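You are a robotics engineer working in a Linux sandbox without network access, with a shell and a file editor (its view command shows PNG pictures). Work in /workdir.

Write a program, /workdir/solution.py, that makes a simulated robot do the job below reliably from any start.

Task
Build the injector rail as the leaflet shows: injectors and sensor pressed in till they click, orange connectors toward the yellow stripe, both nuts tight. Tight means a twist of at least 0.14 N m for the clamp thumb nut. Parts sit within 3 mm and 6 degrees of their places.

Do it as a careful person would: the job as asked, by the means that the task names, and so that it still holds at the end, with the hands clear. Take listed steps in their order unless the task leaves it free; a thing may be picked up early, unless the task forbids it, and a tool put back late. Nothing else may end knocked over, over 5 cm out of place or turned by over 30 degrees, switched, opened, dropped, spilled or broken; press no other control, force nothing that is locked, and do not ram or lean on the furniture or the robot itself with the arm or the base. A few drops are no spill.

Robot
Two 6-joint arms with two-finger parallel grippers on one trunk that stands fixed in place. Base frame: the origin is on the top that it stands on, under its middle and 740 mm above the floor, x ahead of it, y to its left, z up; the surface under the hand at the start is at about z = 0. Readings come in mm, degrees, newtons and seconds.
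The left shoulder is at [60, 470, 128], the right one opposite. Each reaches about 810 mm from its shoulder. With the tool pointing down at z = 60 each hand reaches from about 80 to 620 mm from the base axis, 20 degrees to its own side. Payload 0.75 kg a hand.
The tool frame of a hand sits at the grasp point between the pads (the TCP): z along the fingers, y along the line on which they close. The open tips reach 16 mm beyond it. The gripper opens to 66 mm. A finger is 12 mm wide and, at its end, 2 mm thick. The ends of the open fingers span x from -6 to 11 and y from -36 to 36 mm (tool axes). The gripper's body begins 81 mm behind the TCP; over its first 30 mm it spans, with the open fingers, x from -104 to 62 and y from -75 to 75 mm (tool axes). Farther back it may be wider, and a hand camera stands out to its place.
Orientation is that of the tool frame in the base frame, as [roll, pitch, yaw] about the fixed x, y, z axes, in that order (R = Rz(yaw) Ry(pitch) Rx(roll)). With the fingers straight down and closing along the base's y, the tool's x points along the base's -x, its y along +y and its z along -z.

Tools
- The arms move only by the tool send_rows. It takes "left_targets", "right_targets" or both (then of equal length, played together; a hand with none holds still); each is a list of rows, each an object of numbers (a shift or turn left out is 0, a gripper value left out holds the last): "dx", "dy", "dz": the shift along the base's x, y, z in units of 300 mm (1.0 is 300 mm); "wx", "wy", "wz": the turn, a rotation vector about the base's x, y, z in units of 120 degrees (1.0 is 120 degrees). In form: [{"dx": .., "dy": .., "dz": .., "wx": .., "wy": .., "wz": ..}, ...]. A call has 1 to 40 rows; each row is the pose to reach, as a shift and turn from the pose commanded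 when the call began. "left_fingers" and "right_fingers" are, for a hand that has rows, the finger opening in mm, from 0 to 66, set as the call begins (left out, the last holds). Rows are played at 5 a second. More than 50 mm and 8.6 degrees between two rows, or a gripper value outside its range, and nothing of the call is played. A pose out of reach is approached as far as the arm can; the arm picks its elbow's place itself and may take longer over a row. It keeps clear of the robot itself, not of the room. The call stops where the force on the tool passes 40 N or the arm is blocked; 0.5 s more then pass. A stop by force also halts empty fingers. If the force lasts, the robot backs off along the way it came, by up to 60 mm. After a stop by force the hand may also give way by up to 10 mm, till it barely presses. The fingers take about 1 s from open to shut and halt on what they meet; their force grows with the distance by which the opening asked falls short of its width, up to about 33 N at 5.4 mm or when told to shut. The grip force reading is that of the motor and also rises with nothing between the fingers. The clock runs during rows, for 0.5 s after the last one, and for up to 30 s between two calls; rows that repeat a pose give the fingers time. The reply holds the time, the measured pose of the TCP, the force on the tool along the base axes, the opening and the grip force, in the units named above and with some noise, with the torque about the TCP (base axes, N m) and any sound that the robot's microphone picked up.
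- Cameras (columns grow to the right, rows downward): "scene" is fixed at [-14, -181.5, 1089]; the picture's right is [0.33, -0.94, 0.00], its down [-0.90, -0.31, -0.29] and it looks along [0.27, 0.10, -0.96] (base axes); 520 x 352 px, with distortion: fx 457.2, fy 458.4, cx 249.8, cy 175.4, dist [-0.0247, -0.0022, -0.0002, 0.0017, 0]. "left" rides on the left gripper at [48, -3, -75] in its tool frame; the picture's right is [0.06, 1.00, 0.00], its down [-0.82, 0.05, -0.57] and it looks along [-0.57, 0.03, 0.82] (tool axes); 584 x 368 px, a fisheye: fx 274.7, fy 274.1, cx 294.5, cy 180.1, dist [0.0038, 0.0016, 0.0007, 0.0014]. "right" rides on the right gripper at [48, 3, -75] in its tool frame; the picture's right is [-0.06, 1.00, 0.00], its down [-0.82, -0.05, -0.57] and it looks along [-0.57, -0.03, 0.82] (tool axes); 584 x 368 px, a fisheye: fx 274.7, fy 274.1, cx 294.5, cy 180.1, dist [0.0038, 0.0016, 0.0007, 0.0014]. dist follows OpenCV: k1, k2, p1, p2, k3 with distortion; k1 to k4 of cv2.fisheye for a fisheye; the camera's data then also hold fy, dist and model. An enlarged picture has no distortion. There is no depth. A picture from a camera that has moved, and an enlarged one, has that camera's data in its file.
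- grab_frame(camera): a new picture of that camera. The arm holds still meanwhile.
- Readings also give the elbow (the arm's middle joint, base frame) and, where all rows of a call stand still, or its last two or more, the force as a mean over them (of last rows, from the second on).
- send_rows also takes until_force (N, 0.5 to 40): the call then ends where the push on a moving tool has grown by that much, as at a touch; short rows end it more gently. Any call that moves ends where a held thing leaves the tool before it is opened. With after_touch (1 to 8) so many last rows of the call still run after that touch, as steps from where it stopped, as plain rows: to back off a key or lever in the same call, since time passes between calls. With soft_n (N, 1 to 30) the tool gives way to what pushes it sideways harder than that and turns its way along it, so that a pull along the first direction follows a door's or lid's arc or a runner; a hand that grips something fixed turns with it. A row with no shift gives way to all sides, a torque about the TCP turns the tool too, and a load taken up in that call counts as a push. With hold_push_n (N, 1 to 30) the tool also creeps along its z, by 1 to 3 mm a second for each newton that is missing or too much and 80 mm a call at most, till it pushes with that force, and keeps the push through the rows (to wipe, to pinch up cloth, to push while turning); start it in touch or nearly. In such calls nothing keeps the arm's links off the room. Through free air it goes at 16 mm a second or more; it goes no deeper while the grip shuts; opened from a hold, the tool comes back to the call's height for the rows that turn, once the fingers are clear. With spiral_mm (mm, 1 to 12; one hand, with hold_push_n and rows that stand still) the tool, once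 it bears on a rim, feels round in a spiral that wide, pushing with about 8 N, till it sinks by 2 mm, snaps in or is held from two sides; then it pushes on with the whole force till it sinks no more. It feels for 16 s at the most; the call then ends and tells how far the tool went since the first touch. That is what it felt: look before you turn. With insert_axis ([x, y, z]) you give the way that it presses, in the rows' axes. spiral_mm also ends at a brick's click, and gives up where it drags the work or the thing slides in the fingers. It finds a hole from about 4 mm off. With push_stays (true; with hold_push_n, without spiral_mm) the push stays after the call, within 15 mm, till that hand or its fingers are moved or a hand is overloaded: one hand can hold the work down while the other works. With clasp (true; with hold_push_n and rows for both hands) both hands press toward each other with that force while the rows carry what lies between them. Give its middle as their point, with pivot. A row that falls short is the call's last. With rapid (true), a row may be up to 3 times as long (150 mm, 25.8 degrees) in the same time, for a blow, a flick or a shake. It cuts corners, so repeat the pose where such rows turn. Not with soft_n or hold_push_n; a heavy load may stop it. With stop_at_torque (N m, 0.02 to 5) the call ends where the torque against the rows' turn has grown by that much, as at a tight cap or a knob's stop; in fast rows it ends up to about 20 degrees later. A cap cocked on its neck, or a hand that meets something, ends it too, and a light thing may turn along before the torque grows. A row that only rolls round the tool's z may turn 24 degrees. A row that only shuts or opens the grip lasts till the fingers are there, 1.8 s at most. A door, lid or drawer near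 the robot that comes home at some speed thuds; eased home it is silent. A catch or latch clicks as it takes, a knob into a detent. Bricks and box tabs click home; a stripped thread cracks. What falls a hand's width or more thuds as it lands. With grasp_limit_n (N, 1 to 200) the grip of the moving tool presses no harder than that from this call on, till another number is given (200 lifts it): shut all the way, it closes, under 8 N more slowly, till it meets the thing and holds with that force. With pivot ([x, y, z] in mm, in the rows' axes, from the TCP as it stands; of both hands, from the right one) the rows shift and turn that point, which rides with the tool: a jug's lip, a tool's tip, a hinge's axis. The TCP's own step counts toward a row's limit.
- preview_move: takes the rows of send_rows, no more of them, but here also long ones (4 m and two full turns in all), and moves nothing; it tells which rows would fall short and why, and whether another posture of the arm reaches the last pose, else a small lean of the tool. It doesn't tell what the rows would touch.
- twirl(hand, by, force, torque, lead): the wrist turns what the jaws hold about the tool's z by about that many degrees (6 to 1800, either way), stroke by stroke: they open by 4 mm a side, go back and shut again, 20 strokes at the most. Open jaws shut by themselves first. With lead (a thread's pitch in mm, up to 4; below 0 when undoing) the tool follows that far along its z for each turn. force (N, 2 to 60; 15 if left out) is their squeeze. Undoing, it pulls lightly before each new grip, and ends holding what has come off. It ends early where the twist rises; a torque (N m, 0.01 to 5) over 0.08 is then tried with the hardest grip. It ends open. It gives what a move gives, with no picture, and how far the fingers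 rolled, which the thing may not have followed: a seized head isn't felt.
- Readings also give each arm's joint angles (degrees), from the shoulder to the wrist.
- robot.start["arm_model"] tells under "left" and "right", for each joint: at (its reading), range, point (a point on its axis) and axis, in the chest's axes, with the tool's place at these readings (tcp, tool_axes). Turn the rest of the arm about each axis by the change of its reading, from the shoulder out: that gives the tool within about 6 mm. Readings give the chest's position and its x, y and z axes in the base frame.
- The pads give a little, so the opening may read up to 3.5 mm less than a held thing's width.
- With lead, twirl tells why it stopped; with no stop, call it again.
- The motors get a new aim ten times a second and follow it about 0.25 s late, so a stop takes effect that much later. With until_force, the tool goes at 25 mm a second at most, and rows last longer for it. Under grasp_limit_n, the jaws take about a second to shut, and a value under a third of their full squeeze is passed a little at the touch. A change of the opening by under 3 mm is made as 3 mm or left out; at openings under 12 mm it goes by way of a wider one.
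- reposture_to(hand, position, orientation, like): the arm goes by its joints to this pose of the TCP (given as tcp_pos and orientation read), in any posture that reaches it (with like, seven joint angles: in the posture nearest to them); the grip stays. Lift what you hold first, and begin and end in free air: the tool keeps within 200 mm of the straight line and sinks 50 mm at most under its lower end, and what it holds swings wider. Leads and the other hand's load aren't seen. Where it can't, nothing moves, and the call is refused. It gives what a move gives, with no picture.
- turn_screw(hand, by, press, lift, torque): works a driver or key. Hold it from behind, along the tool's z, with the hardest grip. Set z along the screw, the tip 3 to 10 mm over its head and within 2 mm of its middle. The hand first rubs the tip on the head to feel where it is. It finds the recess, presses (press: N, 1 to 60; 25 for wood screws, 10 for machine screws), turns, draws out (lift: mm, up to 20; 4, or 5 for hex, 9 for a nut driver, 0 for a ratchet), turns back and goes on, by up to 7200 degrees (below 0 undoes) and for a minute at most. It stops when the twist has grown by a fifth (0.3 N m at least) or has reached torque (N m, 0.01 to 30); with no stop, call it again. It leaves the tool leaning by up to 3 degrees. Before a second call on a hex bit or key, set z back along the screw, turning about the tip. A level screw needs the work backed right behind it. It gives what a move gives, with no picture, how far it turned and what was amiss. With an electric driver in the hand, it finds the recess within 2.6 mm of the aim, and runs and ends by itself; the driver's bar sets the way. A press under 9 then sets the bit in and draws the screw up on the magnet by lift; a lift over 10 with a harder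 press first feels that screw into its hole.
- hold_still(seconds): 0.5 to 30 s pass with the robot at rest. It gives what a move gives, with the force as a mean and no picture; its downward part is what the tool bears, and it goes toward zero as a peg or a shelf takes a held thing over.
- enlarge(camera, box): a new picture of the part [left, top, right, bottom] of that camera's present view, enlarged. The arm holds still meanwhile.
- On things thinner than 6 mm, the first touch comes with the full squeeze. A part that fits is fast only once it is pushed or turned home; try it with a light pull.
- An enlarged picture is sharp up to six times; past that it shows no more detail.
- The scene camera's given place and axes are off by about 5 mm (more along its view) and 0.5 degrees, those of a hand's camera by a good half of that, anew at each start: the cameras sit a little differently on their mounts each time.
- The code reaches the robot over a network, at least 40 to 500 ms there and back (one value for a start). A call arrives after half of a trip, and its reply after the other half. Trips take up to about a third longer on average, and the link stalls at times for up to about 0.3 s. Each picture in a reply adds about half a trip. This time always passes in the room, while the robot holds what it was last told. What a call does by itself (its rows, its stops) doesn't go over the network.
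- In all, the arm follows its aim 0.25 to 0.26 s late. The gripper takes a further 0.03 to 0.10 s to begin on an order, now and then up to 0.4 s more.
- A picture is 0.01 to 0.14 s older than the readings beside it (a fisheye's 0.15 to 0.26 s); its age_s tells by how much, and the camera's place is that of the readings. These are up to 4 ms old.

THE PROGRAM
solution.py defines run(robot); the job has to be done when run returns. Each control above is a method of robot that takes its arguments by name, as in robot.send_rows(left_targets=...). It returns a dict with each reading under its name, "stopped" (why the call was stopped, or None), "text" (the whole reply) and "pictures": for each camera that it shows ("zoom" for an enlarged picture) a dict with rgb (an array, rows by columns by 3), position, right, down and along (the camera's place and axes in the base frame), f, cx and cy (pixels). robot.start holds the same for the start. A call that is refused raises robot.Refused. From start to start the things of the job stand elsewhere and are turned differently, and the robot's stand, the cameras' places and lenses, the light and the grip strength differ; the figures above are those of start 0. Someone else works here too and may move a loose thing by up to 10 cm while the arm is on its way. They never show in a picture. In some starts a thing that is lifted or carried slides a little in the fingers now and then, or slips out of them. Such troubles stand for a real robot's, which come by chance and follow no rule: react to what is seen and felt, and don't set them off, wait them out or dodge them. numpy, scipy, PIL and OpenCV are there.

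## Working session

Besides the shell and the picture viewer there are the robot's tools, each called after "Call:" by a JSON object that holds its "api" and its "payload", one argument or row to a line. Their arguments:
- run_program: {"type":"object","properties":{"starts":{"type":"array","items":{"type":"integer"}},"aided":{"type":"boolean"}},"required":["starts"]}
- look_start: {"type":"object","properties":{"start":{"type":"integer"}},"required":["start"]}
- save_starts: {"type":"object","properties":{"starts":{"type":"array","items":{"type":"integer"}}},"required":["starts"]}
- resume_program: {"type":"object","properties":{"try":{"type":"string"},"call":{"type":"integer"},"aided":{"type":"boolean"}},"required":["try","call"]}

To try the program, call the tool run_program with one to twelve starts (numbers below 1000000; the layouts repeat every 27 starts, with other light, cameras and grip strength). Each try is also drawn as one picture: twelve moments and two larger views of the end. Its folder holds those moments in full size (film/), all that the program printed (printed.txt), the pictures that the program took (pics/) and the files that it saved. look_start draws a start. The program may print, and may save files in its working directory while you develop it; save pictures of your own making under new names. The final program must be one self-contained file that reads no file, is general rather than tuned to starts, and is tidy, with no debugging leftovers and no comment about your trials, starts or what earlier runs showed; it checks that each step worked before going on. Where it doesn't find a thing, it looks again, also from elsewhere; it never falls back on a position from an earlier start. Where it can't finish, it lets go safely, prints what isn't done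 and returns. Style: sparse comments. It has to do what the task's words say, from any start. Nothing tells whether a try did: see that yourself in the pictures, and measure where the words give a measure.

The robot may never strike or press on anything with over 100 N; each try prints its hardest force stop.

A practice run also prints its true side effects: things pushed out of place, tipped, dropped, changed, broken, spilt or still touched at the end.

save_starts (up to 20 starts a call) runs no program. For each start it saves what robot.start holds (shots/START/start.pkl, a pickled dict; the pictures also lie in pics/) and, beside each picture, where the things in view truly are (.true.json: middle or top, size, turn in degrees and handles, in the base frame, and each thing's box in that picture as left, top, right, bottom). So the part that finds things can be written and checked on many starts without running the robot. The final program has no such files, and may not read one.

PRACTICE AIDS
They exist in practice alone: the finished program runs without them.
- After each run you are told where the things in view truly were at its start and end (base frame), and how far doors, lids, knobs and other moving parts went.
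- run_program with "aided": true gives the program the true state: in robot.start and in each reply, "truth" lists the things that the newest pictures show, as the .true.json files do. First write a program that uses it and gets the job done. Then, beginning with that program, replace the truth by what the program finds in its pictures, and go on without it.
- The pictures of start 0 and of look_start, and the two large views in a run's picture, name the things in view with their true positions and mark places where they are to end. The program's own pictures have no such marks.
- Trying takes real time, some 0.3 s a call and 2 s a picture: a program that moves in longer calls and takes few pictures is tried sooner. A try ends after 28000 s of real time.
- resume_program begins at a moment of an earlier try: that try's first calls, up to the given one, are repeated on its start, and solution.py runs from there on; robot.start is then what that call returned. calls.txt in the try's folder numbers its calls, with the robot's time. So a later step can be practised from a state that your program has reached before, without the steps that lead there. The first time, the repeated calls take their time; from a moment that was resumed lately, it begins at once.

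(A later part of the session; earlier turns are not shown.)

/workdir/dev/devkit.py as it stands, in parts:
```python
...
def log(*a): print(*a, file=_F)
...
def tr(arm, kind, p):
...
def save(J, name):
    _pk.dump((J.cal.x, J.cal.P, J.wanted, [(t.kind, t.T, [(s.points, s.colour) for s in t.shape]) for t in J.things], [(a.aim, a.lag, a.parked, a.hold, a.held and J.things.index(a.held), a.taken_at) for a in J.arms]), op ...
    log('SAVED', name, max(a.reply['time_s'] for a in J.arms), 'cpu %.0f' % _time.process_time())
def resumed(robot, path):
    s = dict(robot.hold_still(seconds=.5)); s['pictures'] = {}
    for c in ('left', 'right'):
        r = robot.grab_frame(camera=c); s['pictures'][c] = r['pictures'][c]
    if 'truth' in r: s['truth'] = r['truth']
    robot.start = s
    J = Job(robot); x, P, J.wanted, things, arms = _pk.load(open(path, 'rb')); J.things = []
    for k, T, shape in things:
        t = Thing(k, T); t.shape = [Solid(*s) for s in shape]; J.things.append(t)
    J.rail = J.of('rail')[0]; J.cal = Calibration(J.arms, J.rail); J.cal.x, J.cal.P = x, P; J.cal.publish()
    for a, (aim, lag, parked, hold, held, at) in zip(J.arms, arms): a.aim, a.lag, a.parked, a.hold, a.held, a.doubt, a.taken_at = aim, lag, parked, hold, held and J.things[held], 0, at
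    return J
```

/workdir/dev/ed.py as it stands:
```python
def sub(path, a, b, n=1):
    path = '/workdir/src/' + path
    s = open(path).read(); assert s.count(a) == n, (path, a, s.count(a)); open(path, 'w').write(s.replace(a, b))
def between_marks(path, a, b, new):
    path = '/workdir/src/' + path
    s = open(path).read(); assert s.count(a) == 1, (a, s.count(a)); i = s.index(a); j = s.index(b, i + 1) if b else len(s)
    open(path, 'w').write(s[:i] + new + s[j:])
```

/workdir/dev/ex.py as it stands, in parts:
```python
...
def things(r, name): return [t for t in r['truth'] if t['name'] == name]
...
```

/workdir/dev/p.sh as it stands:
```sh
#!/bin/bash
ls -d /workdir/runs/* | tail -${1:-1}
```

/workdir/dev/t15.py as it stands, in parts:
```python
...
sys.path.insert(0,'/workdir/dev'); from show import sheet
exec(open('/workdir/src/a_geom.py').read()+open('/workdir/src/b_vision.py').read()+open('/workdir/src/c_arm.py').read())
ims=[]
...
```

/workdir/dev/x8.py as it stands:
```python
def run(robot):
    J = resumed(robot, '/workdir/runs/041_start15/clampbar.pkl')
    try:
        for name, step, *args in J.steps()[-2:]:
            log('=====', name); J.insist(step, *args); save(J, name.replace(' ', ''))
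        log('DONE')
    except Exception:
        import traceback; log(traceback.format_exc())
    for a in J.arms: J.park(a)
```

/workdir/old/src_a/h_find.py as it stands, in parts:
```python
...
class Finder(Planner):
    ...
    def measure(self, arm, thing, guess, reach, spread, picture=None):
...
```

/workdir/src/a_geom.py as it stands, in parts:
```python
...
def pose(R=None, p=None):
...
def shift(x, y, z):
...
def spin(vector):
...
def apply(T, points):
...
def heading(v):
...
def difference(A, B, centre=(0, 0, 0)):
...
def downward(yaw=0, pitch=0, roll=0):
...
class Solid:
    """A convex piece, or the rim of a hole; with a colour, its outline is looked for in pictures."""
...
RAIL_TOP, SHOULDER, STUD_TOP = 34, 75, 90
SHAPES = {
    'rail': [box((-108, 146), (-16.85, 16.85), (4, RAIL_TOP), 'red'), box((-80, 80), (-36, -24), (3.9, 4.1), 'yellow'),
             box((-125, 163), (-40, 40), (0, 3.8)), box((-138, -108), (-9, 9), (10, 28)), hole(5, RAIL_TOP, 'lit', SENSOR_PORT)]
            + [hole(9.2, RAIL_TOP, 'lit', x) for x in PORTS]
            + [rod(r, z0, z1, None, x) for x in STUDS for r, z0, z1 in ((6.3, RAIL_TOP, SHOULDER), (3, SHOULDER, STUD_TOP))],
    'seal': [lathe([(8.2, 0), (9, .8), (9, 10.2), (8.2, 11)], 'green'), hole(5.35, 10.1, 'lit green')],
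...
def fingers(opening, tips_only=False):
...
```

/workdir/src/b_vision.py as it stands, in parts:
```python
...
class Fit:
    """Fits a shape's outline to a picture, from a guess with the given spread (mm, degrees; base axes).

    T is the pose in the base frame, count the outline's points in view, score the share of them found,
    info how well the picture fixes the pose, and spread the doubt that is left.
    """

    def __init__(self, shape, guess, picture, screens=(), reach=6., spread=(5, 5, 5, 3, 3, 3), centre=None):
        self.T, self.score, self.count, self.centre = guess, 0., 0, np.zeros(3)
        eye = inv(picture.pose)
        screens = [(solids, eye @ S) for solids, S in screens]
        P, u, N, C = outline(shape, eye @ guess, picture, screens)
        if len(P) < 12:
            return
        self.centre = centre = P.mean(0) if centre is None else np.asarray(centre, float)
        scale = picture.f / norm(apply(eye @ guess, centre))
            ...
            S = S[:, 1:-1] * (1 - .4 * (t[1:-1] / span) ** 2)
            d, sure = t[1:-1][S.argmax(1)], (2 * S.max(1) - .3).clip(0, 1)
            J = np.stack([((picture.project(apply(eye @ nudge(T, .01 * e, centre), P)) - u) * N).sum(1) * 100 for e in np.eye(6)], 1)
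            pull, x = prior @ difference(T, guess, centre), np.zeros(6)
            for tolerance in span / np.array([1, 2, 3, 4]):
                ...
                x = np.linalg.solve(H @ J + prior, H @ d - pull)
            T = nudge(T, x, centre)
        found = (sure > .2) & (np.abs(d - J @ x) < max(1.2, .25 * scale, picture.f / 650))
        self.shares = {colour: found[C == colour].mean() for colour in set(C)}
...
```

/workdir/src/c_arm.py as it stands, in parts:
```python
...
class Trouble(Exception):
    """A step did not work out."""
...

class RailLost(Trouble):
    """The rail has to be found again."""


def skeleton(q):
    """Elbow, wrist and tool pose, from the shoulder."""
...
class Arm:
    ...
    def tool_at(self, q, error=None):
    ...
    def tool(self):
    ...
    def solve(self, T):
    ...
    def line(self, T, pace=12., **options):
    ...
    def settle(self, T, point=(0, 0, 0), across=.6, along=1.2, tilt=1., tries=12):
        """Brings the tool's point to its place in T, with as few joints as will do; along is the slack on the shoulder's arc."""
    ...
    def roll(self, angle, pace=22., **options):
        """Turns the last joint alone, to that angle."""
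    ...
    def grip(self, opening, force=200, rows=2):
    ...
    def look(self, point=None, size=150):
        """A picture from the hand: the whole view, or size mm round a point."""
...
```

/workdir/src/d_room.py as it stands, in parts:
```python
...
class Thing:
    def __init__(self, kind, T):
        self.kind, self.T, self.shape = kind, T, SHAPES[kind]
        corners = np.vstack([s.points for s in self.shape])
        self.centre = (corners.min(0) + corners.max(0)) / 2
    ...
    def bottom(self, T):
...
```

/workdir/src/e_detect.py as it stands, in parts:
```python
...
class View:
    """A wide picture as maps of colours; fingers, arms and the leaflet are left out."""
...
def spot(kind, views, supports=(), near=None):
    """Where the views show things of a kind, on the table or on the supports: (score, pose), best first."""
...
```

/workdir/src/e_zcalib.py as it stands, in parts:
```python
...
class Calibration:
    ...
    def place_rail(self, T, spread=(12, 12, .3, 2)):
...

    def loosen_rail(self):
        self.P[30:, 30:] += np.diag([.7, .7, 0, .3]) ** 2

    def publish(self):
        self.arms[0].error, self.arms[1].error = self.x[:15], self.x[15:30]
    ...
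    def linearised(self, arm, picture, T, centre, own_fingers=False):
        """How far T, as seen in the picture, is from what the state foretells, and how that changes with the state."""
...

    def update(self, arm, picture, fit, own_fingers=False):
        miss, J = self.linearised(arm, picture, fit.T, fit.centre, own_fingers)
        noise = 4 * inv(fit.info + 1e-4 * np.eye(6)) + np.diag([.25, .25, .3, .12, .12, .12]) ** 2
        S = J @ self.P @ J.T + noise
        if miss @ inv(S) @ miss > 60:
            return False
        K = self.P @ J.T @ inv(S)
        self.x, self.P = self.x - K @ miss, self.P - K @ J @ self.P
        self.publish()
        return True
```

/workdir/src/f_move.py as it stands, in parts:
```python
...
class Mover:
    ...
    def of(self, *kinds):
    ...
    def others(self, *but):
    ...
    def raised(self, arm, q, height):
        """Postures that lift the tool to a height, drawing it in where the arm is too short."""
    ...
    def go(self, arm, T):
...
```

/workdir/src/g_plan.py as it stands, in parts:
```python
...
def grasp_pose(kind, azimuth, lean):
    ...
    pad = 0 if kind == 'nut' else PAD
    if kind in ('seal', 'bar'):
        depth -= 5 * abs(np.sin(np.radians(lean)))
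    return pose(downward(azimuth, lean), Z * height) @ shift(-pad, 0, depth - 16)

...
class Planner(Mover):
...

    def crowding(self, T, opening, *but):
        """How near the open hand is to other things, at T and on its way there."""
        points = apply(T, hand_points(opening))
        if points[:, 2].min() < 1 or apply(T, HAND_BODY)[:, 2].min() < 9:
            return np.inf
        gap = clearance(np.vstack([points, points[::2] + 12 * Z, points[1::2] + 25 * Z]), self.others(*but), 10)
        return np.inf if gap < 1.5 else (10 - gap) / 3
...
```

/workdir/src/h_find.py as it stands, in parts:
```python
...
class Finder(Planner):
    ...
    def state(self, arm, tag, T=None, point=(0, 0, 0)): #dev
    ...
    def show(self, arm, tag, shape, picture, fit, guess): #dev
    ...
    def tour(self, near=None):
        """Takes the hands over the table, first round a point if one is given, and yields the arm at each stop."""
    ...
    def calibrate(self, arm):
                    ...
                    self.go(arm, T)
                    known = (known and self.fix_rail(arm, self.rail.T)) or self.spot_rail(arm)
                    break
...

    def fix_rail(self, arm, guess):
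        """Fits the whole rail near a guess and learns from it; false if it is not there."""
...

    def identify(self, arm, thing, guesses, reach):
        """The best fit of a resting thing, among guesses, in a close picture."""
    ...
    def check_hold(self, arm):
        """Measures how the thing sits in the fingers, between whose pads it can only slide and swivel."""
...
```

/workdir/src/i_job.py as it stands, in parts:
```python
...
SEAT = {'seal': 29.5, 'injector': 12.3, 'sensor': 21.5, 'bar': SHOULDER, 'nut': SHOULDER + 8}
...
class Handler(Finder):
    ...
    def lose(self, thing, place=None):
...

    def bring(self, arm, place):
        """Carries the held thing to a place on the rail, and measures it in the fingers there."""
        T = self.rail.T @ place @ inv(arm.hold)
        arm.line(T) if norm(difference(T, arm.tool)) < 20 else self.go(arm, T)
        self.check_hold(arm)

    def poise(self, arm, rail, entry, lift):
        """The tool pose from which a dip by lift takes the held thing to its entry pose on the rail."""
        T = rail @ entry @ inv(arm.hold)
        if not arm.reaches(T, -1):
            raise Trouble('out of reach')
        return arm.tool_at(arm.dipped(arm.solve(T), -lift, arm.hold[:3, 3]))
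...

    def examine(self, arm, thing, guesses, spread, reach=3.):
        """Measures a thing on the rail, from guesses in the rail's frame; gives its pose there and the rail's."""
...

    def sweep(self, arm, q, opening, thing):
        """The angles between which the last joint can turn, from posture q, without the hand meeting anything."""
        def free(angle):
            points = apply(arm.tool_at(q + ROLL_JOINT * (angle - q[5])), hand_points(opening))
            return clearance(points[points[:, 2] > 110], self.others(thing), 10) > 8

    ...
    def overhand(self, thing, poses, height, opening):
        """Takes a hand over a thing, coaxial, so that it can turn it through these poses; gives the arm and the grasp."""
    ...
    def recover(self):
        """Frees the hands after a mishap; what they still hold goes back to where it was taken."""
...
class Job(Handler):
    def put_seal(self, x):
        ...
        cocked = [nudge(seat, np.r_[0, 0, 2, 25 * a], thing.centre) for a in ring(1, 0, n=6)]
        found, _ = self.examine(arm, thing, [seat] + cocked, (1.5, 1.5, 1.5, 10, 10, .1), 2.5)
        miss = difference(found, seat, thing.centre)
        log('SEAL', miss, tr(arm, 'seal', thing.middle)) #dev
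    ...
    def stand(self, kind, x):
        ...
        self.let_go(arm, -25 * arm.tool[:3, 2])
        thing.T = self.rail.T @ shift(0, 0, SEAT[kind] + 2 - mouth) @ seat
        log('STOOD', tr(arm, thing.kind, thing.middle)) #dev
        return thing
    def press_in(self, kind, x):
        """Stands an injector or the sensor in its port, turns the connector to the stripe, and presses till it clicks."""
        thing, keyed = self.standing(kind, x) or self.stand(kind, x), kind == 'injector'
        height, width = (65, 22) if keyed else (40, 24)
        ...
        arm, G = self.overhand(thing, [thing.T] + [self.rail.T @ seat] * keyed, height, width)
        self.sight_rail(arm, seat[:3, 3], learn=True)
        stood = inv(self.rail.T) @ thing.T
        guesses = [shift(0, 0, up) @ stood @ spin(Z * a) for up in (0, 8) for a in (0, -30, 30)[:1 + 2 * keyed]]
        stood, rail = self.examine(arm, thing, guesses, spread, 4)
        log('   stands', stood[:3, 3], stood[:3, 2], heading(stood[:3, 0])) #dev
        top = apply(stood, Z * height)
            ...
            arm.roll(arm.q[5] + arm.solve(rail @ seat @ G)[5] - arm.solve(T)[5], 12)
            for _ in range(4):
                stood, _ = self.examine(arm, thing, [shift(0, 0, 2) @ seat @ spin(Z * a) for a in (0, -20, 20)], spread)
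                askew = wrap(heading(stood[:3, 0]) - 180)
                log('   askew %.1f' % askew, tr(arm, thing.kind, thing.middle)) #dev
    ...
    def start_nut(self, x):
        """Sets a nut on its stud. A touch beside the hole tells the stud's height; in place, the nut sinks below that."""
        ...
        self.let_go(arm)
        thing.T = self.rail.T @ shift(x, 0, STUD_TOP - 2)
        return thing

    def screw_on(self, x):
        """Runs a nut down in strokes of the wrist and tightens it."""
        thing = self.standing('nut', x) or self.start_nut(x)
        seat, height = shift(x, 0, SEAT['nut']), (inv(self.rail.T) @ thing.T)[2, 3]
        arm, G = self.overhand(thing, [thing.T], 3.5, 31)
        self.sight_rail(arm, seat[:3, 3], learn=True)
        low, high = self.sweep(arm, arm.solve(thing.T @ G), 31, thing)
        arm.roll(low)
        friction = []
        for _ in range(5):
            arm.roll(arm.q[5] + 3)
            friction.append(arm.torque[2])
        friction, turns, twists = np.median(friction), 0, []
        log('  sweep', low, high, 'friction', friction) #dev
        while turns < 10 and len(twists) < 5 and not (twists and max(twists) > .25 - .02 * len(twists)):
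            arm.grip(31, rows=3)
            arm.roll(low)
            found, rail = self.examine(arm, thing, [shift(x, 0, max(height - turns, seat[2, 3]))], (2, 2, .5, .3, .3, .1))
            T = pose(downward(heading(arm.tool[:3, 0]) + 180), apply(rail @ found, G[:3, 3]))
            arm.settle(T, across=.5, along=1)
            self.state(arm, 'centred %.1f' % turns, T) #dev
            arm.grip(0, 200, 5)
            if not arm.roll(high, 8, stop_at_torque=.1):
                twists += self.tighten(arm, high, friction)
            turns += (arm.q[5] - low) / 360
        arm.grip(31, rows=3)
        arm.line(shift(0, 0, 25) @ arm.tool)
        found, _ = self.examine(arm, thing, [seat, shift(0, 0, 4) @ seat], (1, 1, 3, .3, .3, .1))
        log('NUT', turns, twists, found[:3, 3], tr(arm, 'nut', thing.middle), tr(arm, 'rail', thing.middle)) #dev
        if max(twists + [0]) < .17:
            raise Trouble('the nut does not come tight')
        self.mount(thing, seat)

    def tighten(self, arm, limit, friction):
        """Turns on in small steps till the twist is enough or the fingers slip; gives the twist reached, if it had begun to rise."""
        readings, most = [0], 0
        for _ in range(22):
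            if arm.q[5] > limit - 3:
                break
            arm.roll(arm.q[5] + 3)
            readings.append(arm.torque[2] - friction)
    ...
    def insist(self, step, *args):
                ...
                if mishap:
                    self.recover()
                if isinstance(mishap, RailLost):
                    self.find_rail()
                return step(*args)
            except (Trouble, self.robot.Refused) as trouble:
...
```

```bash
cd /workdir/dev; python3 - <<'E'
from ed import *
# vision: slack
sub('b_vision.py', "spread=(5, 5, 5, 3, 3, 3), centre=None):", "spread=(5, 5, 5, 3, 3, 3), centre=None, slack=.25):")
sub('b_vision.py', "max(1.2, .25 * scale, picture.f / 650)", "max(1.2, slack * scale, picture.f / 650)")
sub('b_vision.py', "score the share of them found,\n", "score the share of them found within slack,\n")
# planner
sub('g_plan.py', """    if kind in ('seal', 'bar'):
        depth -= 5 * abs(np.sin(np.radians(lean)))
""", """    if kind in ('seal', 'bar', 'nut'):
        depth -= (8.3 - pad) * abs(np.sin(np.radians(lean)))
""")
sub('g_plan.py', "def crowding(self, T, opening, *but):", "def crowding(self, T, opening, thing):")
sub('g_plan.py', "        if points[:, 2].min() < 1 or", "        if points[:, 2].min() < 1 + min(0, thing.bottom(thing.T)) or")
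sub('g_plan.py', "self.others(*but), 10)", "self.others(thing), 10)")
sub('d_room.py', "self.kind, self.T, self.shape = kind, T, SHAPES[kind]", "self.kind, self.T, self.shape = kind, T, SHAPES[kind]\n        self.seat = None  # its pose on the rail, once it has been stood there")
# calibration
between_marks('e_zcalib.py', "    def loosen_rail", "    def publish", "")
between_marks('e_zcalib.py', "    def update(self", None, '''    def update(self, arm, picture, fit, own_fingers=False):
        miss, J = self.linearised(arm, picture, fit.T, fit.centre, own_fingers)
        noise = 4 * inv(fit.info + 1e-4 * np.eye(6)) + np.diag([.25, .25, .3, .12, .12, .12]) ** 2
        S = J @ self.P @ J.T + noise
        if miss @ inv(S) @ miss > 60:
            return False
        K = self.P @ J.T @ inv(S)
        self.x, self.P = self.x - K @ miss, self.P - K @ J @ self.P
        self.publish()
        return True

    def follow(self, arm, picture, fit, play=1.):
        """Learns from a sight of the rail, which may have slid a little, or else have been moved."""
        self.P[30:, 30:] += np.diag([.7, .7, 0, .3]) ** 2 * play
        if not self.update(arm, picture, fit):
            log('  RAIL MOVED') #dev
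            self.place_rail(fit.T)
            self.update(arm, picture, fit)


''')
between_marks('h_find.py', "    def fix_rail", "    def identify", '''    def fix_rail(self, arm, guess, play=1.):
        """Fits the whole rail near a guess and learns from it; false if it is not there."""
        picture, T = arm.look(apply(guess, (15, 0, 30)), 340), guess
        for reach in (16, 2.5):
            fit = Fit(self.rail.shape, T, picture, self.screens(arm, self.rail), reach, (15, 15, 15, 4, 4, 4), slack=.5)
            T = fit.T
        self.show(arm, 'whole rail', self.rail.shape, picture, fit, self.rail.T) #dev
        if fit.score > .55:
            self.cal.follow(arm, picture, fit, play)
        return fit.score > .55

    def spot_rail(self, arm):
        found = spot('rail', [View(arm.look(), self.of('leaflet'))])
        return any(self.fix_rail(arm, T) for score, T in found[:2] if score > .45)

    def find_rail(self):
        if not any(self.fix_rail(arm, self.rail.T, 9) or self.spot_rail(arm) for arm in self.tour(self.rail.middle)):
            raise Trouble('the rail is not to be seen')
        for thing in self.things:
            if thing.seat is not None:
                thing.T = self.rail.T @ thing.seat

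    def sight_rail(self, arm, point, learn=False, guess=None, spread=(2, 2, 1.2, .4, .4, .6), size=200):
        """The rail as this arm's camera sees it round one of its points; where too little of it shows, as it was last known."""
        guess = self.rail.T if guess is None else guess
        picture = arm.look(apply(guess, point), size)
        for reach in (4, 9):
            fit = Fit(self.rail.shape, guess, picture, self.screens(arm, self.rail), reach, spread, point, .5)
            self.show(arm, 'rail', self.rail.shape, picture, fit, guess) #dev
            if fit.score > .55:
                break
        else:
            if fit.count > 70 and fit.score < .4:
                raise Trouble('the rail is not where it was')
            fit.T, fit.spread = guess, spread
        if learn and fit.score > .6:
            self.cal.follow(arm, picture, fit)
            fit.T = arm.tool @ arm.mount() @ inv(picture.pose) @ fit.T
        return fit

''')
sub('h_find.py', "known = (known and self.fix_rail(arm, self.rail.T))", "known = (known and self.fix_rail(arm, self.rail.T, 0))")
between_marks('c_arm.py', "class RailLost", "def skeleton", '''class Missing(Trouble):
    """A thing is not to be seen where it was."""


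''')
between_marks('i_job.py', "    def bring(self", "    def poise", '''    def bring(self, arm, place):
        """Carries the held thing to a place on the rail, making sure of the rail from above, and measures it in the fingers."""
        if norm(difference(self.rail.T @ place @ inv(arm.hold), arm.tool)) > 45:
            above = arm.solve(self.rail.T @ place @ inv(arm.hold))
            self.go(arm, arm.tool_at(self.raised(arm, above, arm.tool_at(above)[2, 3] + max(10, 105 - place[2, 3]))[-1]))
            self.sight_rail(arm, place[:3, 3] * (1, 1, 0) + RAIL_TOP * Z, learn=True, size=300)
        T = self.rail.T @ place @ inv(arm.hold)
        arm.line(T) if norm(difference(T, arm.tool)) < 45 else self.go(arm, T)
        self.check_hold(arm)

''')
between_marks('i_job.py', "    def examine(self", "    def sweep", '''    def measure(self, arm, thing, guesses, rail, spread, reach=3.):
        """The pose of a thing that stands on the rail."""
        picture = arm.look(apply(guesses[0], thing.centre), 2 * thing.radius + 30)
        screens = [(fingers(arm.opening), arm.tool), (self.rail.shape, rail)]
        fit = max((Fit(thing.shape, T, picture, screens, reach, spread, slack=.35) for T in guesses), key=lambda f: f.score)
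        self.show(arm, 'set ' + thing.kind, thing.shape, picture, fit, guesses[0]) #dev
        if fit.score < .45:
            raise Missing('the %s is not where it was put' % thing.kind)
        return fit.T

    def examine(self, arm, thing, guesses, spread, reach=3., first=False):
        """Measures a thing from guesses in the rail's frame; gives its pose there, and the rail's. One missed at first sight is lost."""
        rail = self.sight_rail(arm, guesses[0][:3, 3], learn=first).T
        try:
            return inv(rail) @ self.measure(arm, thing, rail @ np.array(guesses), rail, spread, reach), rail
        except Missing:
            if first:
                self.lose(thing)
            raise

    def put(self, thing, seat):
        thing.seat, thing.T = seat, self.rail.T @ seat

    def standing(self, kind):
        """The thing of a kind that has been stood on the rail but is not fast yet, if there is one."""
        return next((thing for thing in self.of(kind) if thing.seat is not None), None)

    def mount(self, thing, seat):
        """Makes a thing a part of the rail's shape."""
        self.things.remove(thing)
        self.wanted[thing.kind] -= 1
        covered = [s for s in self.rail.shape if s.planes is None and norm(s.points.mean(0)[:2] - seat[:2, 3]) < 1]
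        self.rail.shape = [s for s in self.rail.shape if s not in covered] + [Solid(apply(seat, s.points), s.colour) for s in thing.shape]

''')
sub('i_job.py', """        found, _ = self.examine(arm, thing, [seat] + cocked, (1.5, 1.5, 1.5, 10, 10, .1), 2.5)
""", """        found, rail = self.examine(arm, thing, [seat] + cocked, (1.5, 1.5, 1.5, 10, 10, .1), 2.5, first=True)
        thing.T = rail @ found
""")
sub('i_job.py', "        thing.T = self.rail.T @ shift(0, 0, SEAT[kind] + 2 - mouth) @ seat\n", "        self.put(thing, shift(0, 0, SEAT[kind] + 2 - mouth) @ seat)\n")
sub('i_job.py', "self.standing(kind, x) or", "self.standing(kind) or")
sub('i_job.py', """        self.sight_rail(arm, seat[:3, 3], learn=True)
        stood = inv(self.rail.T) @ thing.T
        guesses = [shift(0, 0, up) @ stood @ spin(Z * a) for up in (0, 8) for a in (0, -30, 30)[:1 + 2 * keyed]]
        stood, rail = self.examine(arm, thing, guesses, spread, 4)
""", """        guesses = [shift(0, 0, up) @ thing.seat @ spin(Z * a) for up in (0, 8) for a in (0, -30, 30)[:1 + 2 * keyed]]
        stood, rail = self.examine(arm, thing, guesses, spread, 4, first=True)
""")
sub('i_job.py', """            for _ in range(4):
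                stood, _ = self.examine(arm, thing, [shift(0, 0, 2) @ seat @ spin(Z * a) for a in (0, -20, 20)], spread)
""", """            self.put(thing, shift(0, 0, 2) @ seat)
            for _ in range(4):
                stood, _ = self.examine(arm, thing, [thing.seat @ spin(Z * a) for a in (0, -20, 20)], spread)
""")
sub('i_job.py', "        thing.T = self.rail.T @ shift(x, 0, STUD_TOP - 2)\n", "        self.put(thing, shift(x, 0, STUD_TOP - 2))\n")
between_marks('i_job.py', "    def screw_on", "    def tighten", '''    def screw_on(self, x):
        """Runs a nut down in strokes of the wrist, each centred on it anew, and tightens it."""
        thing = self.standing('nut') or self.start_nut(x)
        arm, G = self.overhand(thing, [thing.T], 3.5, 31)
        found, rail = self.examine(arm, thing, [thing.seat], (2, 2, .5, .3, .3, .1), 4, first=True)
        log('  nut at', found[:3, 3]) #dev
        low, high = self.sweep(arm, arm.solve(thing.T @ G), 31, thing)
        place = apply(rail, thing.seat[:3, 3])

        def seen():
            return self.measure(arm, thing, [pose(None, place)], shift(*place - apply(rail, thing.seat[:3, 3])) @ rail, (2, 2, .01, .3, .3, .1), 5)[:3, 3]

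        def centre(point):
            arm.settle(pose(downward(heading(arm.tool[:3, 0]) + 180), point + G[:3, 3]), across=.35, along=1, tilt=.7)

        # Seen from two sides, the nut shows how far the camera is off the wrist's axis.
        arm.roll(min(high, low + 180))
        centre(place)
        before, axes = seen(), arm.tool[:2, :2]
        arm.roll(low)
        friction = np.median([arm.roll(arm.q[5] + 3) and arm.torque[2] for _ in range(5)])
        bias = np.linalg.solve(axes - arm.tool[:2, :2] + .05 * np.eye(2), (before - seen())[:2]).clip(-2.5, 2.5)
        log('  sweep', low, high, 'friction', friction, 'bias', bias) #dev
        turns, twists = 0, []
        while turns < 10 and len(twists) < 5 and not (twists and max(twists) > .25 - .02 * len(twists)):
            place[:2] = seen()[:2] - arm.tool[:2, :2] @ bias
            centre(place)
            self.state(arm, 'centred %.1f' % turns, pose(None, place + G[:3, 3])) #dev
            start = arm.q[5]
            arm.grip(0, 200, 5)
            if not arm.roll(high, 8, stop_at_torque=.1):
                twists += self.tighten(arm, high, friction)
            self.state(arm, 'turned', pose(None, place + G[:3, 3])) #dev
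            turns += (arm.q[5] - start) / 360
            sunk = min((arm.q[5] - start) / 360, thing.seat[2, 3] - SEAT['nut'])
            self.put(thing, shift(0, 0, -sunk) @ thing.seat)
            place[2] -= sunk
            arm.grip(31, rows=3)
            arm.roll(low)
        arm.line(shift(0, 0, 25) @ arm.tool)
        log('NUT', turns, twists, tr(arm, 'nut', thing.middle), tr(arm, 'rail', thing.middle)) #dev
        if max(twists + [0]) < .17:
            raise Trouble('the nut does not come tight')
        self.mount(thing, shift(x, 0, SEAT['nut']))
        self.find_rail()

''')
sub('i_job.py', """                    self.recover()
                if isinstance(mishap, RailLost):
                    self.find_rail()
""", """                    self.recover()
                    self.find_rail()
""")
E
sed -i 's/\[(t.kind, t.T, \[(s.points, s.colour) for s in t.shape\]) for t in J.things\]/[(t.kind, t.T, [(s.points, s.colour) for s in t.shape], t.seat) for t in J.things]/; s/for k, T, shape in things:/for k, T, shape, *seat in things:/; s/J.things.append(t)$/J.things.append(t); t.seat = seat[0] if seat else None/' devkit.py; ./build.sh dev/x8.py
```

```text
(no output)
```

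Call:
{"api": "resume_program", "payload": {
  "try": "041_start15",
  "call": 560,
  "aided": true
}}

```text
start 15: the program ran to its end; ended at 1619 s after 397 calls; force stops 0; side effects: none; picture: runs/047_start15/film.png
truly, at the start (base frame, mm): injector rail body middle [280.0, -42.0, 45.0], turned -90.0 degrees; injector seal middle [89.0, 207.0, 6.0], turned 158.0 degrees; injector seal middle [400.0, 319.0, 6.0], turned 29.0 degrees; injector seal middle [194.0, 39.0, 6.0], turned 57.0 degrees; injector seal middle [379.0, 84.0, 6.0], turned -118.0 degrees; clamp bar middle [236.0, -240.0, 4.0], turned -5.0 degrees; gas injector middle [221.0, 241.0, 10.0], turned 170.0 degrees; gas injector middle [375.0, -25.0, 10.0], turned -164.0 degrees; gas injector middle [476.0, 249.0, 10.0], turned -163.0 degrees; gas injector middle [177.0, -76.0, 10.0], turned -24.0 degrees; clamp thumb nut middle [466.0, -371.0, 8.0], turned 101.0 degrees; clamp thumb nut middle [174.0, -148.0, 8.0], turned -41.0 degrees; pressure sensor middle [87.0, -228.0, 11.0], turned 112.0 degrees; injector block middle [315.0, 250.0, 16.0], turned -90.0 degrees; leaflet middle [529.0, -125.0, 133.0], turned -88.0 degrees; sensor block middle [360.0, -360.0, 10.0], turned -90.0 degrees
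truly, at the end (base frame, mm): injector rail body middle [278.0, -44.0, 45.0], turned -92.0 degrees; injector seal middle [276.0, -91.0, 35.0], turned 133.0 degrees; clamp bar middle [279.0, -32.0, 78.0], turned 88.0 degrees; gas injector middle [272.0, -11.0, 53.0], turned -92.0 degrees; gas injector middle [269.0, -91.0, 53.0], turned -90.0 degrees; gas injector middle [273.0, 29.0, 53.0], turned -91.0 degrees; gas injector middle [271.0, -51.0, 53.0], turned -90.0 degrees; clamp thumb nut middle [282.0, 63.0, 90.0], turned 84.0 degrees; clamp thumb nut middle [275.0, -125.0, 90.0], turned -178.0 degrees; pressure sensor middle [274.0, -159.0, 43.0], turned -86.0 degrees; sensor block middle [360.0, -360.0, 10.0], turned -90.0 degrees; injector block middle [315.0, 250.0, 16.0], turned -90.0 degrees
```

```bash
cd /workdir; cat $(dev/p.sh)/out.txt | grep -v "firm\|flat" | cut -c1-170 | sed -n '10,130p'
```

```text
  #4 nut 0.91 142 [-0.24 -0.65 -0.28  0.04  0.03  0.  ] brass 0.9 lit 1.0
  #5 nut 0.90 194 [ 0.42  0.16 -0.07  0.06 -0.09  0.  ] brass 0.9 lit 1.0
  t956 at [-0.13  0.36 -0.63 -0.4   0.29 -0.07] F [-0.2  2.2 -1.3] open 32.7 0.1 
  t959 gripped [-0.51 -0.54 -0.49 -0.54  0.43  0.03] F [ 0.4 -2.1  0.3] open 21.3 8.8 
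  #6 hold 0.74 187 [ 0.04  0.47 -0.41 -0.01  0.01  0.  ] brass 0.7 lit 0.8
  #7 rail 0.78 396 [ 0.07 -0.64  0.79 -0.04  0.19  0.02] steel 0.9 orange 0.4 lit 0.9 brass 0.6 yellow 1.0 red 0.7
  #8 hold 0.91 128 [-0.16 -2.28  0.02 -0.01 -0.    0.  ] brass 0.8 lit 1.0
  #9 rail 0.79 422 [-0.11  0.46 -0.03  0.19  0.07  0.14] steel 0.9 orange 0.4 lit 0.8 brass 0.6 yellow 1.0 red 0.7
  t972 align [-0.99 -2.03 10.43  0.18  0.23 -0.32] F [-1.9  4.1 -3.4] open 19.4 32.9 
  #10 rail 0.79 440 [-0.07  0.11  0.05  0.16  0.02 -0.07] steel 0.9 orange 0.4 lit 0.9 brass 0.6 yellow 1.0 red 0.7
  t990 align [ 0.57 -0.1   0.02  0.31 -0.12 -0.18] F [-2.4  3.3 -2.3] open 19.4 33.3 
  t993 lower 3.7  F [ 2.1 -4.3  1.8] open 19.4 32.2 
  t995 lower 3.9  F [-5.4  9.6  5.5] open 19.4 33.6 
   over -0.6059232051657943 ([284.0, 63.0, 98.0], 155.0, 0)
  t1007 peck [-0.01  0.04  2.45 -0.11 -0.57  0.02] F [ 4.1 -6.3  0.3] open 19.4 33.4 
  t1009 lower 3.3  F [-1.8  3.4 -1.9] open 19.4 33.1 
  t1011 lower 3.4  F [-4.4  9.8  6. ] open 19.4 33.1 
   left 3.4132794748361164 ([280.0, 64.0, 96.0], 155.0, 0) ([280.0, -43.0, 45.0], -90.0, 0)
  #11 rail 0.50 263 [-0.1   0.38  0.92 -0.02  0.43 -0.23] steel 0.3 orange 0.8 lit 0.3 brass 0.3 black 0.2 yellow 1.0 red 0.5
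  #12 rail 0.50 263 [-0.09  0.36  0.92 -0.02  0.43 -0.24] steel 0.3 orange 0.8 lit 0.3 brass 0.2 black 0.2 yellow 1.0 red 0.5
  #13 set nut 0.97 190 [-0.9   0.36  0.47 -0.01 -0.03  0.  ] brass 1.0 lit 1.0
  nut at [-94.35  -0.89  88.47]
  #14 set nut 0.88 200 [-0.36 -0.06  0.    0.03 -0.07  0.  ] brass 0.8 lit 1.0
  #15 set nut 0.86 200 [-1.24  0.54  0.    0.02 -0.02  0.  ] brass 0.8 lit 1.0
  sweep -165 165 friction 0.04 bias [-0.35  0.43]
  #16 set nut 0.88 200 [-1.23  0.52  0.    0.02 -0.03  0.  ] brass 0.8 lit 1.0
  t1048 centred 0.0 [   0.08   -0.14    0.08  124.7  -129.72    0.27] F [-0.3 -1.9 -0.9] open 30.4 0.1 
  t1060 turned [ -0.03  -0.14  -0.32 164.87 -72.04   0.46] F [ 1.1 -2.5  1.2] open 19.4 32.3 
  #17 set nut 0.88 200 [-0.42  0.12  0.   -0.02 -0.02  0.  ] brass 0.8 lit 1.0
  t1068 centred 0.9 [  -0.2    -0.01    0.62 -140.38  112.64   -0.01] F [-0.7  0.7 -2.3] open 31.2 0.0 
  t1082 turned [  -0.84    0.19   -0.13 -164.95   71.43    0.04] F [ 1.3 -2.6  0.1] open 20.5 33.5 
  #18 set nut 0.84 199 [-1.11  0.37  0.   -0.04 -0.02  0.  ] brass 0.8 lit 1.0
  t1098 centred 1.8 [  -0.12    0.28   -0.34  139.89 -112.58   -0.54] F [-0.2 -0.7 -1.4] open 30.4 0.0 
  t1110 turned [  -0.48    0.28   -0.9  -165.2    71.34    0.5 ] F [-1.1 -2.4  0.2] open 20.5 33.5 
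  #19 set nut 0.89 199 [-0.45  0.7   0.   -0.03 -0.01  0.  ] brass 0.8 lit 1.0
  t1132 centred 2.7 [   0.16    0.35   -0.81  139.34 -112.05   -0.46] F [ 2.6 -6.9  1.9] open 30.8 0.1 
  t1143 turned [ -0.49   0.25  -1.15 164.85 -70.24  -0.89] F [ 0.7 -2.5 -0.2] open 19.4 33.1 
  #20 set nut 0.85 199 [-0.76  0.18  0.    0.   -0.01 -0.  ] brass 0.8 lit 1.0
  t1165 centred 3.6 [   0.02   -0.18   -0.66  140.58 -111.5    -0.12] F [ 0.3 -1.6 -1.1] open 31.2 0.0 
  t1177 turned [  0.62  -0.99  -1.44 164.98 -70.47  -0.09] F [ 1.1 -2.  -0.6] open 19.4 32.6 
  #21 set nut 0.87 199 [-0.8   0.54  0.   -0.03 -0.01  0.  ] brass 0.8 lit 1.0
  t1199 centred 4.5 [   0.      0.33    0.17  139.97 -111.55   -0.65] F [ 0.9 -1.4 -0.4] open 31.5 0.0 
  t1212 turned [ -0.43   0.43  -0.27 164.94 -70.45  -1.12] F [ 0.6 -2.3 -0.4] open 20.5 32.9 
  #22 set nut 0.88 199 [-0.68  0.44  0.   -0.04 -0.03 -0.  ] brass 0.8 lit 1.0
  t1231 centred 5.4 [   0.2    -0.06   -0.    140.78 -111.46   -0.16] F [ 0.7 -0.7  0. ] open 30.8 0.0 
  STOP stopped in row 37 (left hand): the torque grew by the amount asked; the commanded pose is now the measured one [ 2.4 -2.3  5.7] [0.07, 0.12, 0.06]
  twist [0.   0.3  0.32]
  t1244 turned [   0.97    0.74   -0.57 -179.71   -9.52    0.15] F [-1.5  1.   0. ] open 20.1 33.2 
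NUT 6.212729550555739 [np.float64(0.31000000000000005)] ([278.0, 65.0, 90.0], 86.0, 0) ([279.0, -42.0, 45.0], -89.0, 0)
  #23 whole rail 0.69 587 [-0.4   1.24 -0.58  0.23  0.47  0.32] blue 1.0 steel 0.9 orange 0.6 lit 0.7 brass 0.4 black 0.2 yellow 1.0 red 0.7
SAVED thumbnut1 1261.5 cpu 10
===== thumb nut 2
plan nut direct right 0.0 [ 177.49 -149.11    8.  ] [ 70.5   10.41 119.79   0.1   49.9   94.71] [ 0. -0. -1.] -> [ 284.53 -126.76   90.06] [ 57.41  13.33  95.7    0.13  7
  #24 nut 0.84 142 [ 0.67 -1.17 -0.3   0.09  0.06 -0.  ] brass 0.8 lit 1.0
  #25 nut 0.91 194 [ 0.29 -0.22 -0.57  0.08  0.13 -0.  ] brass 0.9 lit 1.0
  t1272 at [-0.47  0.12  0.64 -0.41  0.67  0.08] F [-0.6 -0.3  0.9] open 33.1 0.0 
  t1275 gripped [-0.37  0.42  0.84 -0.32  0.62  0.07] F [-0.9 -1.5  0.4] open 20.1 8.9 
  #26 hold 0.92 142 [ 0.39  0.04 -0.63 -0.   -0.01  0.  ] brass 0.9 lit 1.0
  #27 rail 0.67 186 [-0.63 -0.59 -0.06  0.02  0.05  0.02] steel 0.8 orange 0.9 lit 0.5 brass 0.2 yellow 1.0 red 0.6
  #28 hold 0.96 130 [ 0.11 -0.6  -0.01 -0.01 -0.01 -0.  ] brass 0.9 lit 1.0
  #29 rail 0.72 160 [-0.05  0.12  0.06  0.03  0.05 -0.05] steel 0.7 orange 0.9 lit 0.4 brass 0.3 yellow 1.0 red 1.0
  t1287 align [-0.74 -0.46  8.52 -0.39  0.38  0.03] F [-2.5 -1.9 -2.5] open 19.4 32.4 
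  #30 rail 0.76 154 [-0.36  0.08  0.13  0.03  0.04 -0.03] steel 0.6 orange 0.9 lit 0.5 brass 0.4 yellow 1.0 red 1.0
  t1292 align [ 0.18  0.02 -0.34  0.08  0.53 -0.15] F [-4.  -3.7 -3.4] open 19.4 32.0 
  t1294 lower 3.1  F [2.5 3.7 4.4] open 19.4 31.8 
  t1296 lower 3.1  F [-3.5 -6.3  9.8] open 19.4 32.2 
   over -1.4333343623808332 ([283.0, -123.0, 97.0], -110.0, 1)
  t1312 peck [ 0.05  0.33  3.19  0.32 -0.2  -0.15] F [1.5 3.5 1.4] open 19.4 31.7 
  t1314 lower 3.7  F [-2.1 -2.7  0.8] open 19.4 32.0 
  t1316 lower 3.6  F [-4.6 -7.1  9.9] open 19.4 31.7 
   left 3.6015733417010267 ([279.0, -123.0, 96.0], -111.0, 0) ([279.0, -41.0, 45.0], -89.0, 0)
  t1336 peck [ 0.18  0.01  3.6   0.03  0.   -0.05] F [ 0.5  2.3 -0.8] open 19.4 31.4 
  t1338 lower 3.8  F [-1.4 -1.2 -0.2] open 19.4 30.9 
  t1340 lower 3.7  F [-1.4 -1.2  9.9] open 19.4 31.7 
   left 3.716005778544428 ([280.0, -123.0, 97.0], -111.0, 1) ([279.0, -41.0, 45.0], -89.0, 0)
  t1345 peck [0.45 1.08 3.5  0.23 0.1  0.05] F [-3.1 -4.8 -2.7] open 19.4 31.9 
  t1348 lower 3.9  F [-2.6 -4.2 -0.7] open 19.4 32.0 
  t1349 lower 3.7  F [-4.2 -5.1  7.5] open 19.4 31.7 
   left 3.7066754296368742 ([280.0, -123.0, 97.0], -114.0, 3) ([279.0, -41.0, 45.0], -90.0, 0)
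  t1354 peck [ 1.03  0.2   3.    0.03  0.4  -0.15] F [ 1.1  0.7 -1. ] open 19.4 31.8 
  t1356 lower 3.1  F [-0.7  0.1  0.8] open 19.4 32.0 
  t1358 lower 3.1  F [-4.  -5.1  7.7] open 19.4 32.1 
   left 3.106069278729052 ([280.0, -123.0, 97.0], -112.0, 1) ([281.0, -41.0, 45.0], -91.0, 0)
  #31 rail 0.69 272 [-0.32  1.35 -0.04  0.17 -0.02 -1.01] blue 0.6 steel 0.6 orange 0.8 lit 0.3 brass 0.0 black 0.7 yellow 1.0 red 1.0
  #32 set nut 0.96 191 [-0.44  0.59  0.23 -0.05 -0.01  0.  ] brass 1.0 lit 1.0
  nut at [93.43 -0.45 88.23]
  #33 set nut 0.89 201 [ 0.06  0.22  0.   -0.02 -0.02 -0.  ] brass 0.8 lit 1.0
  #34 set nut 0.88 200 [-0.04 -0.14 -0.    0.01 -0.13  0.  ] brass 0.8 lit 1.0
  sweep -165 165 friction 0.03 bias [-0.14  0.12]
  #35 set nut 0.88 200 [-0.05 -0.12 -0.    0.01 -0.13  0.  ] brass 0.8 lit 1.0
  t1417 centred 0.0 [ -0.35  -0.05   0.03 174.1   45.13   1.56] F [3.5 4.8 0.2] open 30.4 0.1 
  t1430 turned [ -1.25  -0.34  -0.47 144.29 106.7    1.08] F [0.8 4.1 0. ] open 20.5 32.7 
  #36 set nut 0.90 199 [-1.24 -0.7   0.    0.   -0.1   0.  ] brass 0.9 lit 1.0
  t1445 centred 0.9 [  -0.27   -0.12    0.   -167.64  -64.98   -0.89] F [ 0.9  2.6 -0.4] open 30.8 0.1 
  t1458 turned [ -1.07  -1.11  -0.6  145.04 106.49   0.52] F [-0.9 -0.5  0.5] open 19.4 33.3 
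  #37 set nut 0.90 200 [-1.05 -0.77  0.   -0.02 -0.13  0.  ] brass 0.9 lit 1.0
  t1473 centred 1.8 [  -0.27    0.08    0.21 -167.78  -64.03   -0.43] F [3.3 4.9 0.9] open 31.2 0.1 
  t1486 turned [  -0.77   -0.31   -0.39 -145.2  -106.22   -0.34] F [ 3.4  2.6 -0.4] open 20.5 32.8 
  #38 set nut 0.92 200 [-0.77 -0.74  0.   -0.03 -0.12  0.  ] brass 0.9 lit 1.0
  t1497 centred 2.7 [   0.14   -0.05    0.02 -167.6   -64.29    0.13] F [ 1.1  2.9 -0.3] open 31.5 0.0 
  t1509 turned [  -0.26    0.06   -0.48 -145.34 -105.74   -0.15] F [-1.1 -2.2 -3.9] open 20.5 33.0 
  #39 set nut 0.88 200 [-0.11 -0.16  0.    0.   -0.11  0.  ] brass 0.8 lit 1.0
  t1516 centred 3.6 [  -0.1     0.14    0.64 -167.71  -64.      0.12] F [ 1.  -0.4 -1.3] open 30.8 0.1 
  t1528 turned [  -0.2    -0.35    0.04 -145.16 -106.19    0.1 ] F [-0.8 -0.9 -0.5] open 19.4 33.1 
  #40 set nut 0.90 200 [-0.37 -0.02 -0.    0.01 -0.12 -0.  ] brass 0.9 lit 1.0
  t1550 centred 4.5 [  -0.09   -0.12    0.15 -167.35  -63.86    1.19] F [0.4 1.6 0.6] open 31.2 0.1 
  t1564 turned [   0.02    0.69   -0.45 -144.88 -105.03    0.55] F [ 2.   5.5 -0.3] open 19.4 32.8 
  #41 set nut 0.90 200 [-0.93 -0.95 -0.    0.01 -0.15  0.  ] brass 0.9 lit 1.0
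  t1576 centred 5.5 [  0.09   0.26   0.41 168.88  62.26  -0.49] F [ 0.4  0.4 -1.8] open 31.5 0.1 
  STOP stopped in row 37 (right hand): the torque grew by the amount asked; the commanded pose is now the measured one [-1.3 -1.6 -0.7] [0.25, -0.16, -0.2]
  twist [0.   0.19 0.2  0.22 0.27 0.31]
  t1597 turned [ -1.2    0.68   0.32 102.58 147.79  -0.8 ] F [3.7 4.  5.4] open 19.4 33.2 
NUT 6.265878380232853 [np.float64(0.29000000000000004)] ([275.0, -125.0, 90.0], -178.0, 0) ([278.0, -44.0, 45.0], -92.0, 0)
  #42 whole rail 0.79 576 [-1.86 -3.34  0.55 -0.23 -0.25 -1.81] blue 1.0 steel 0.9 orange 0.8 lit 0.7 brass 0.6 black 0.5 yellow 1.0 red 0.9
SAVED thumbnut2 1609.6 cpu 16
DONE
```

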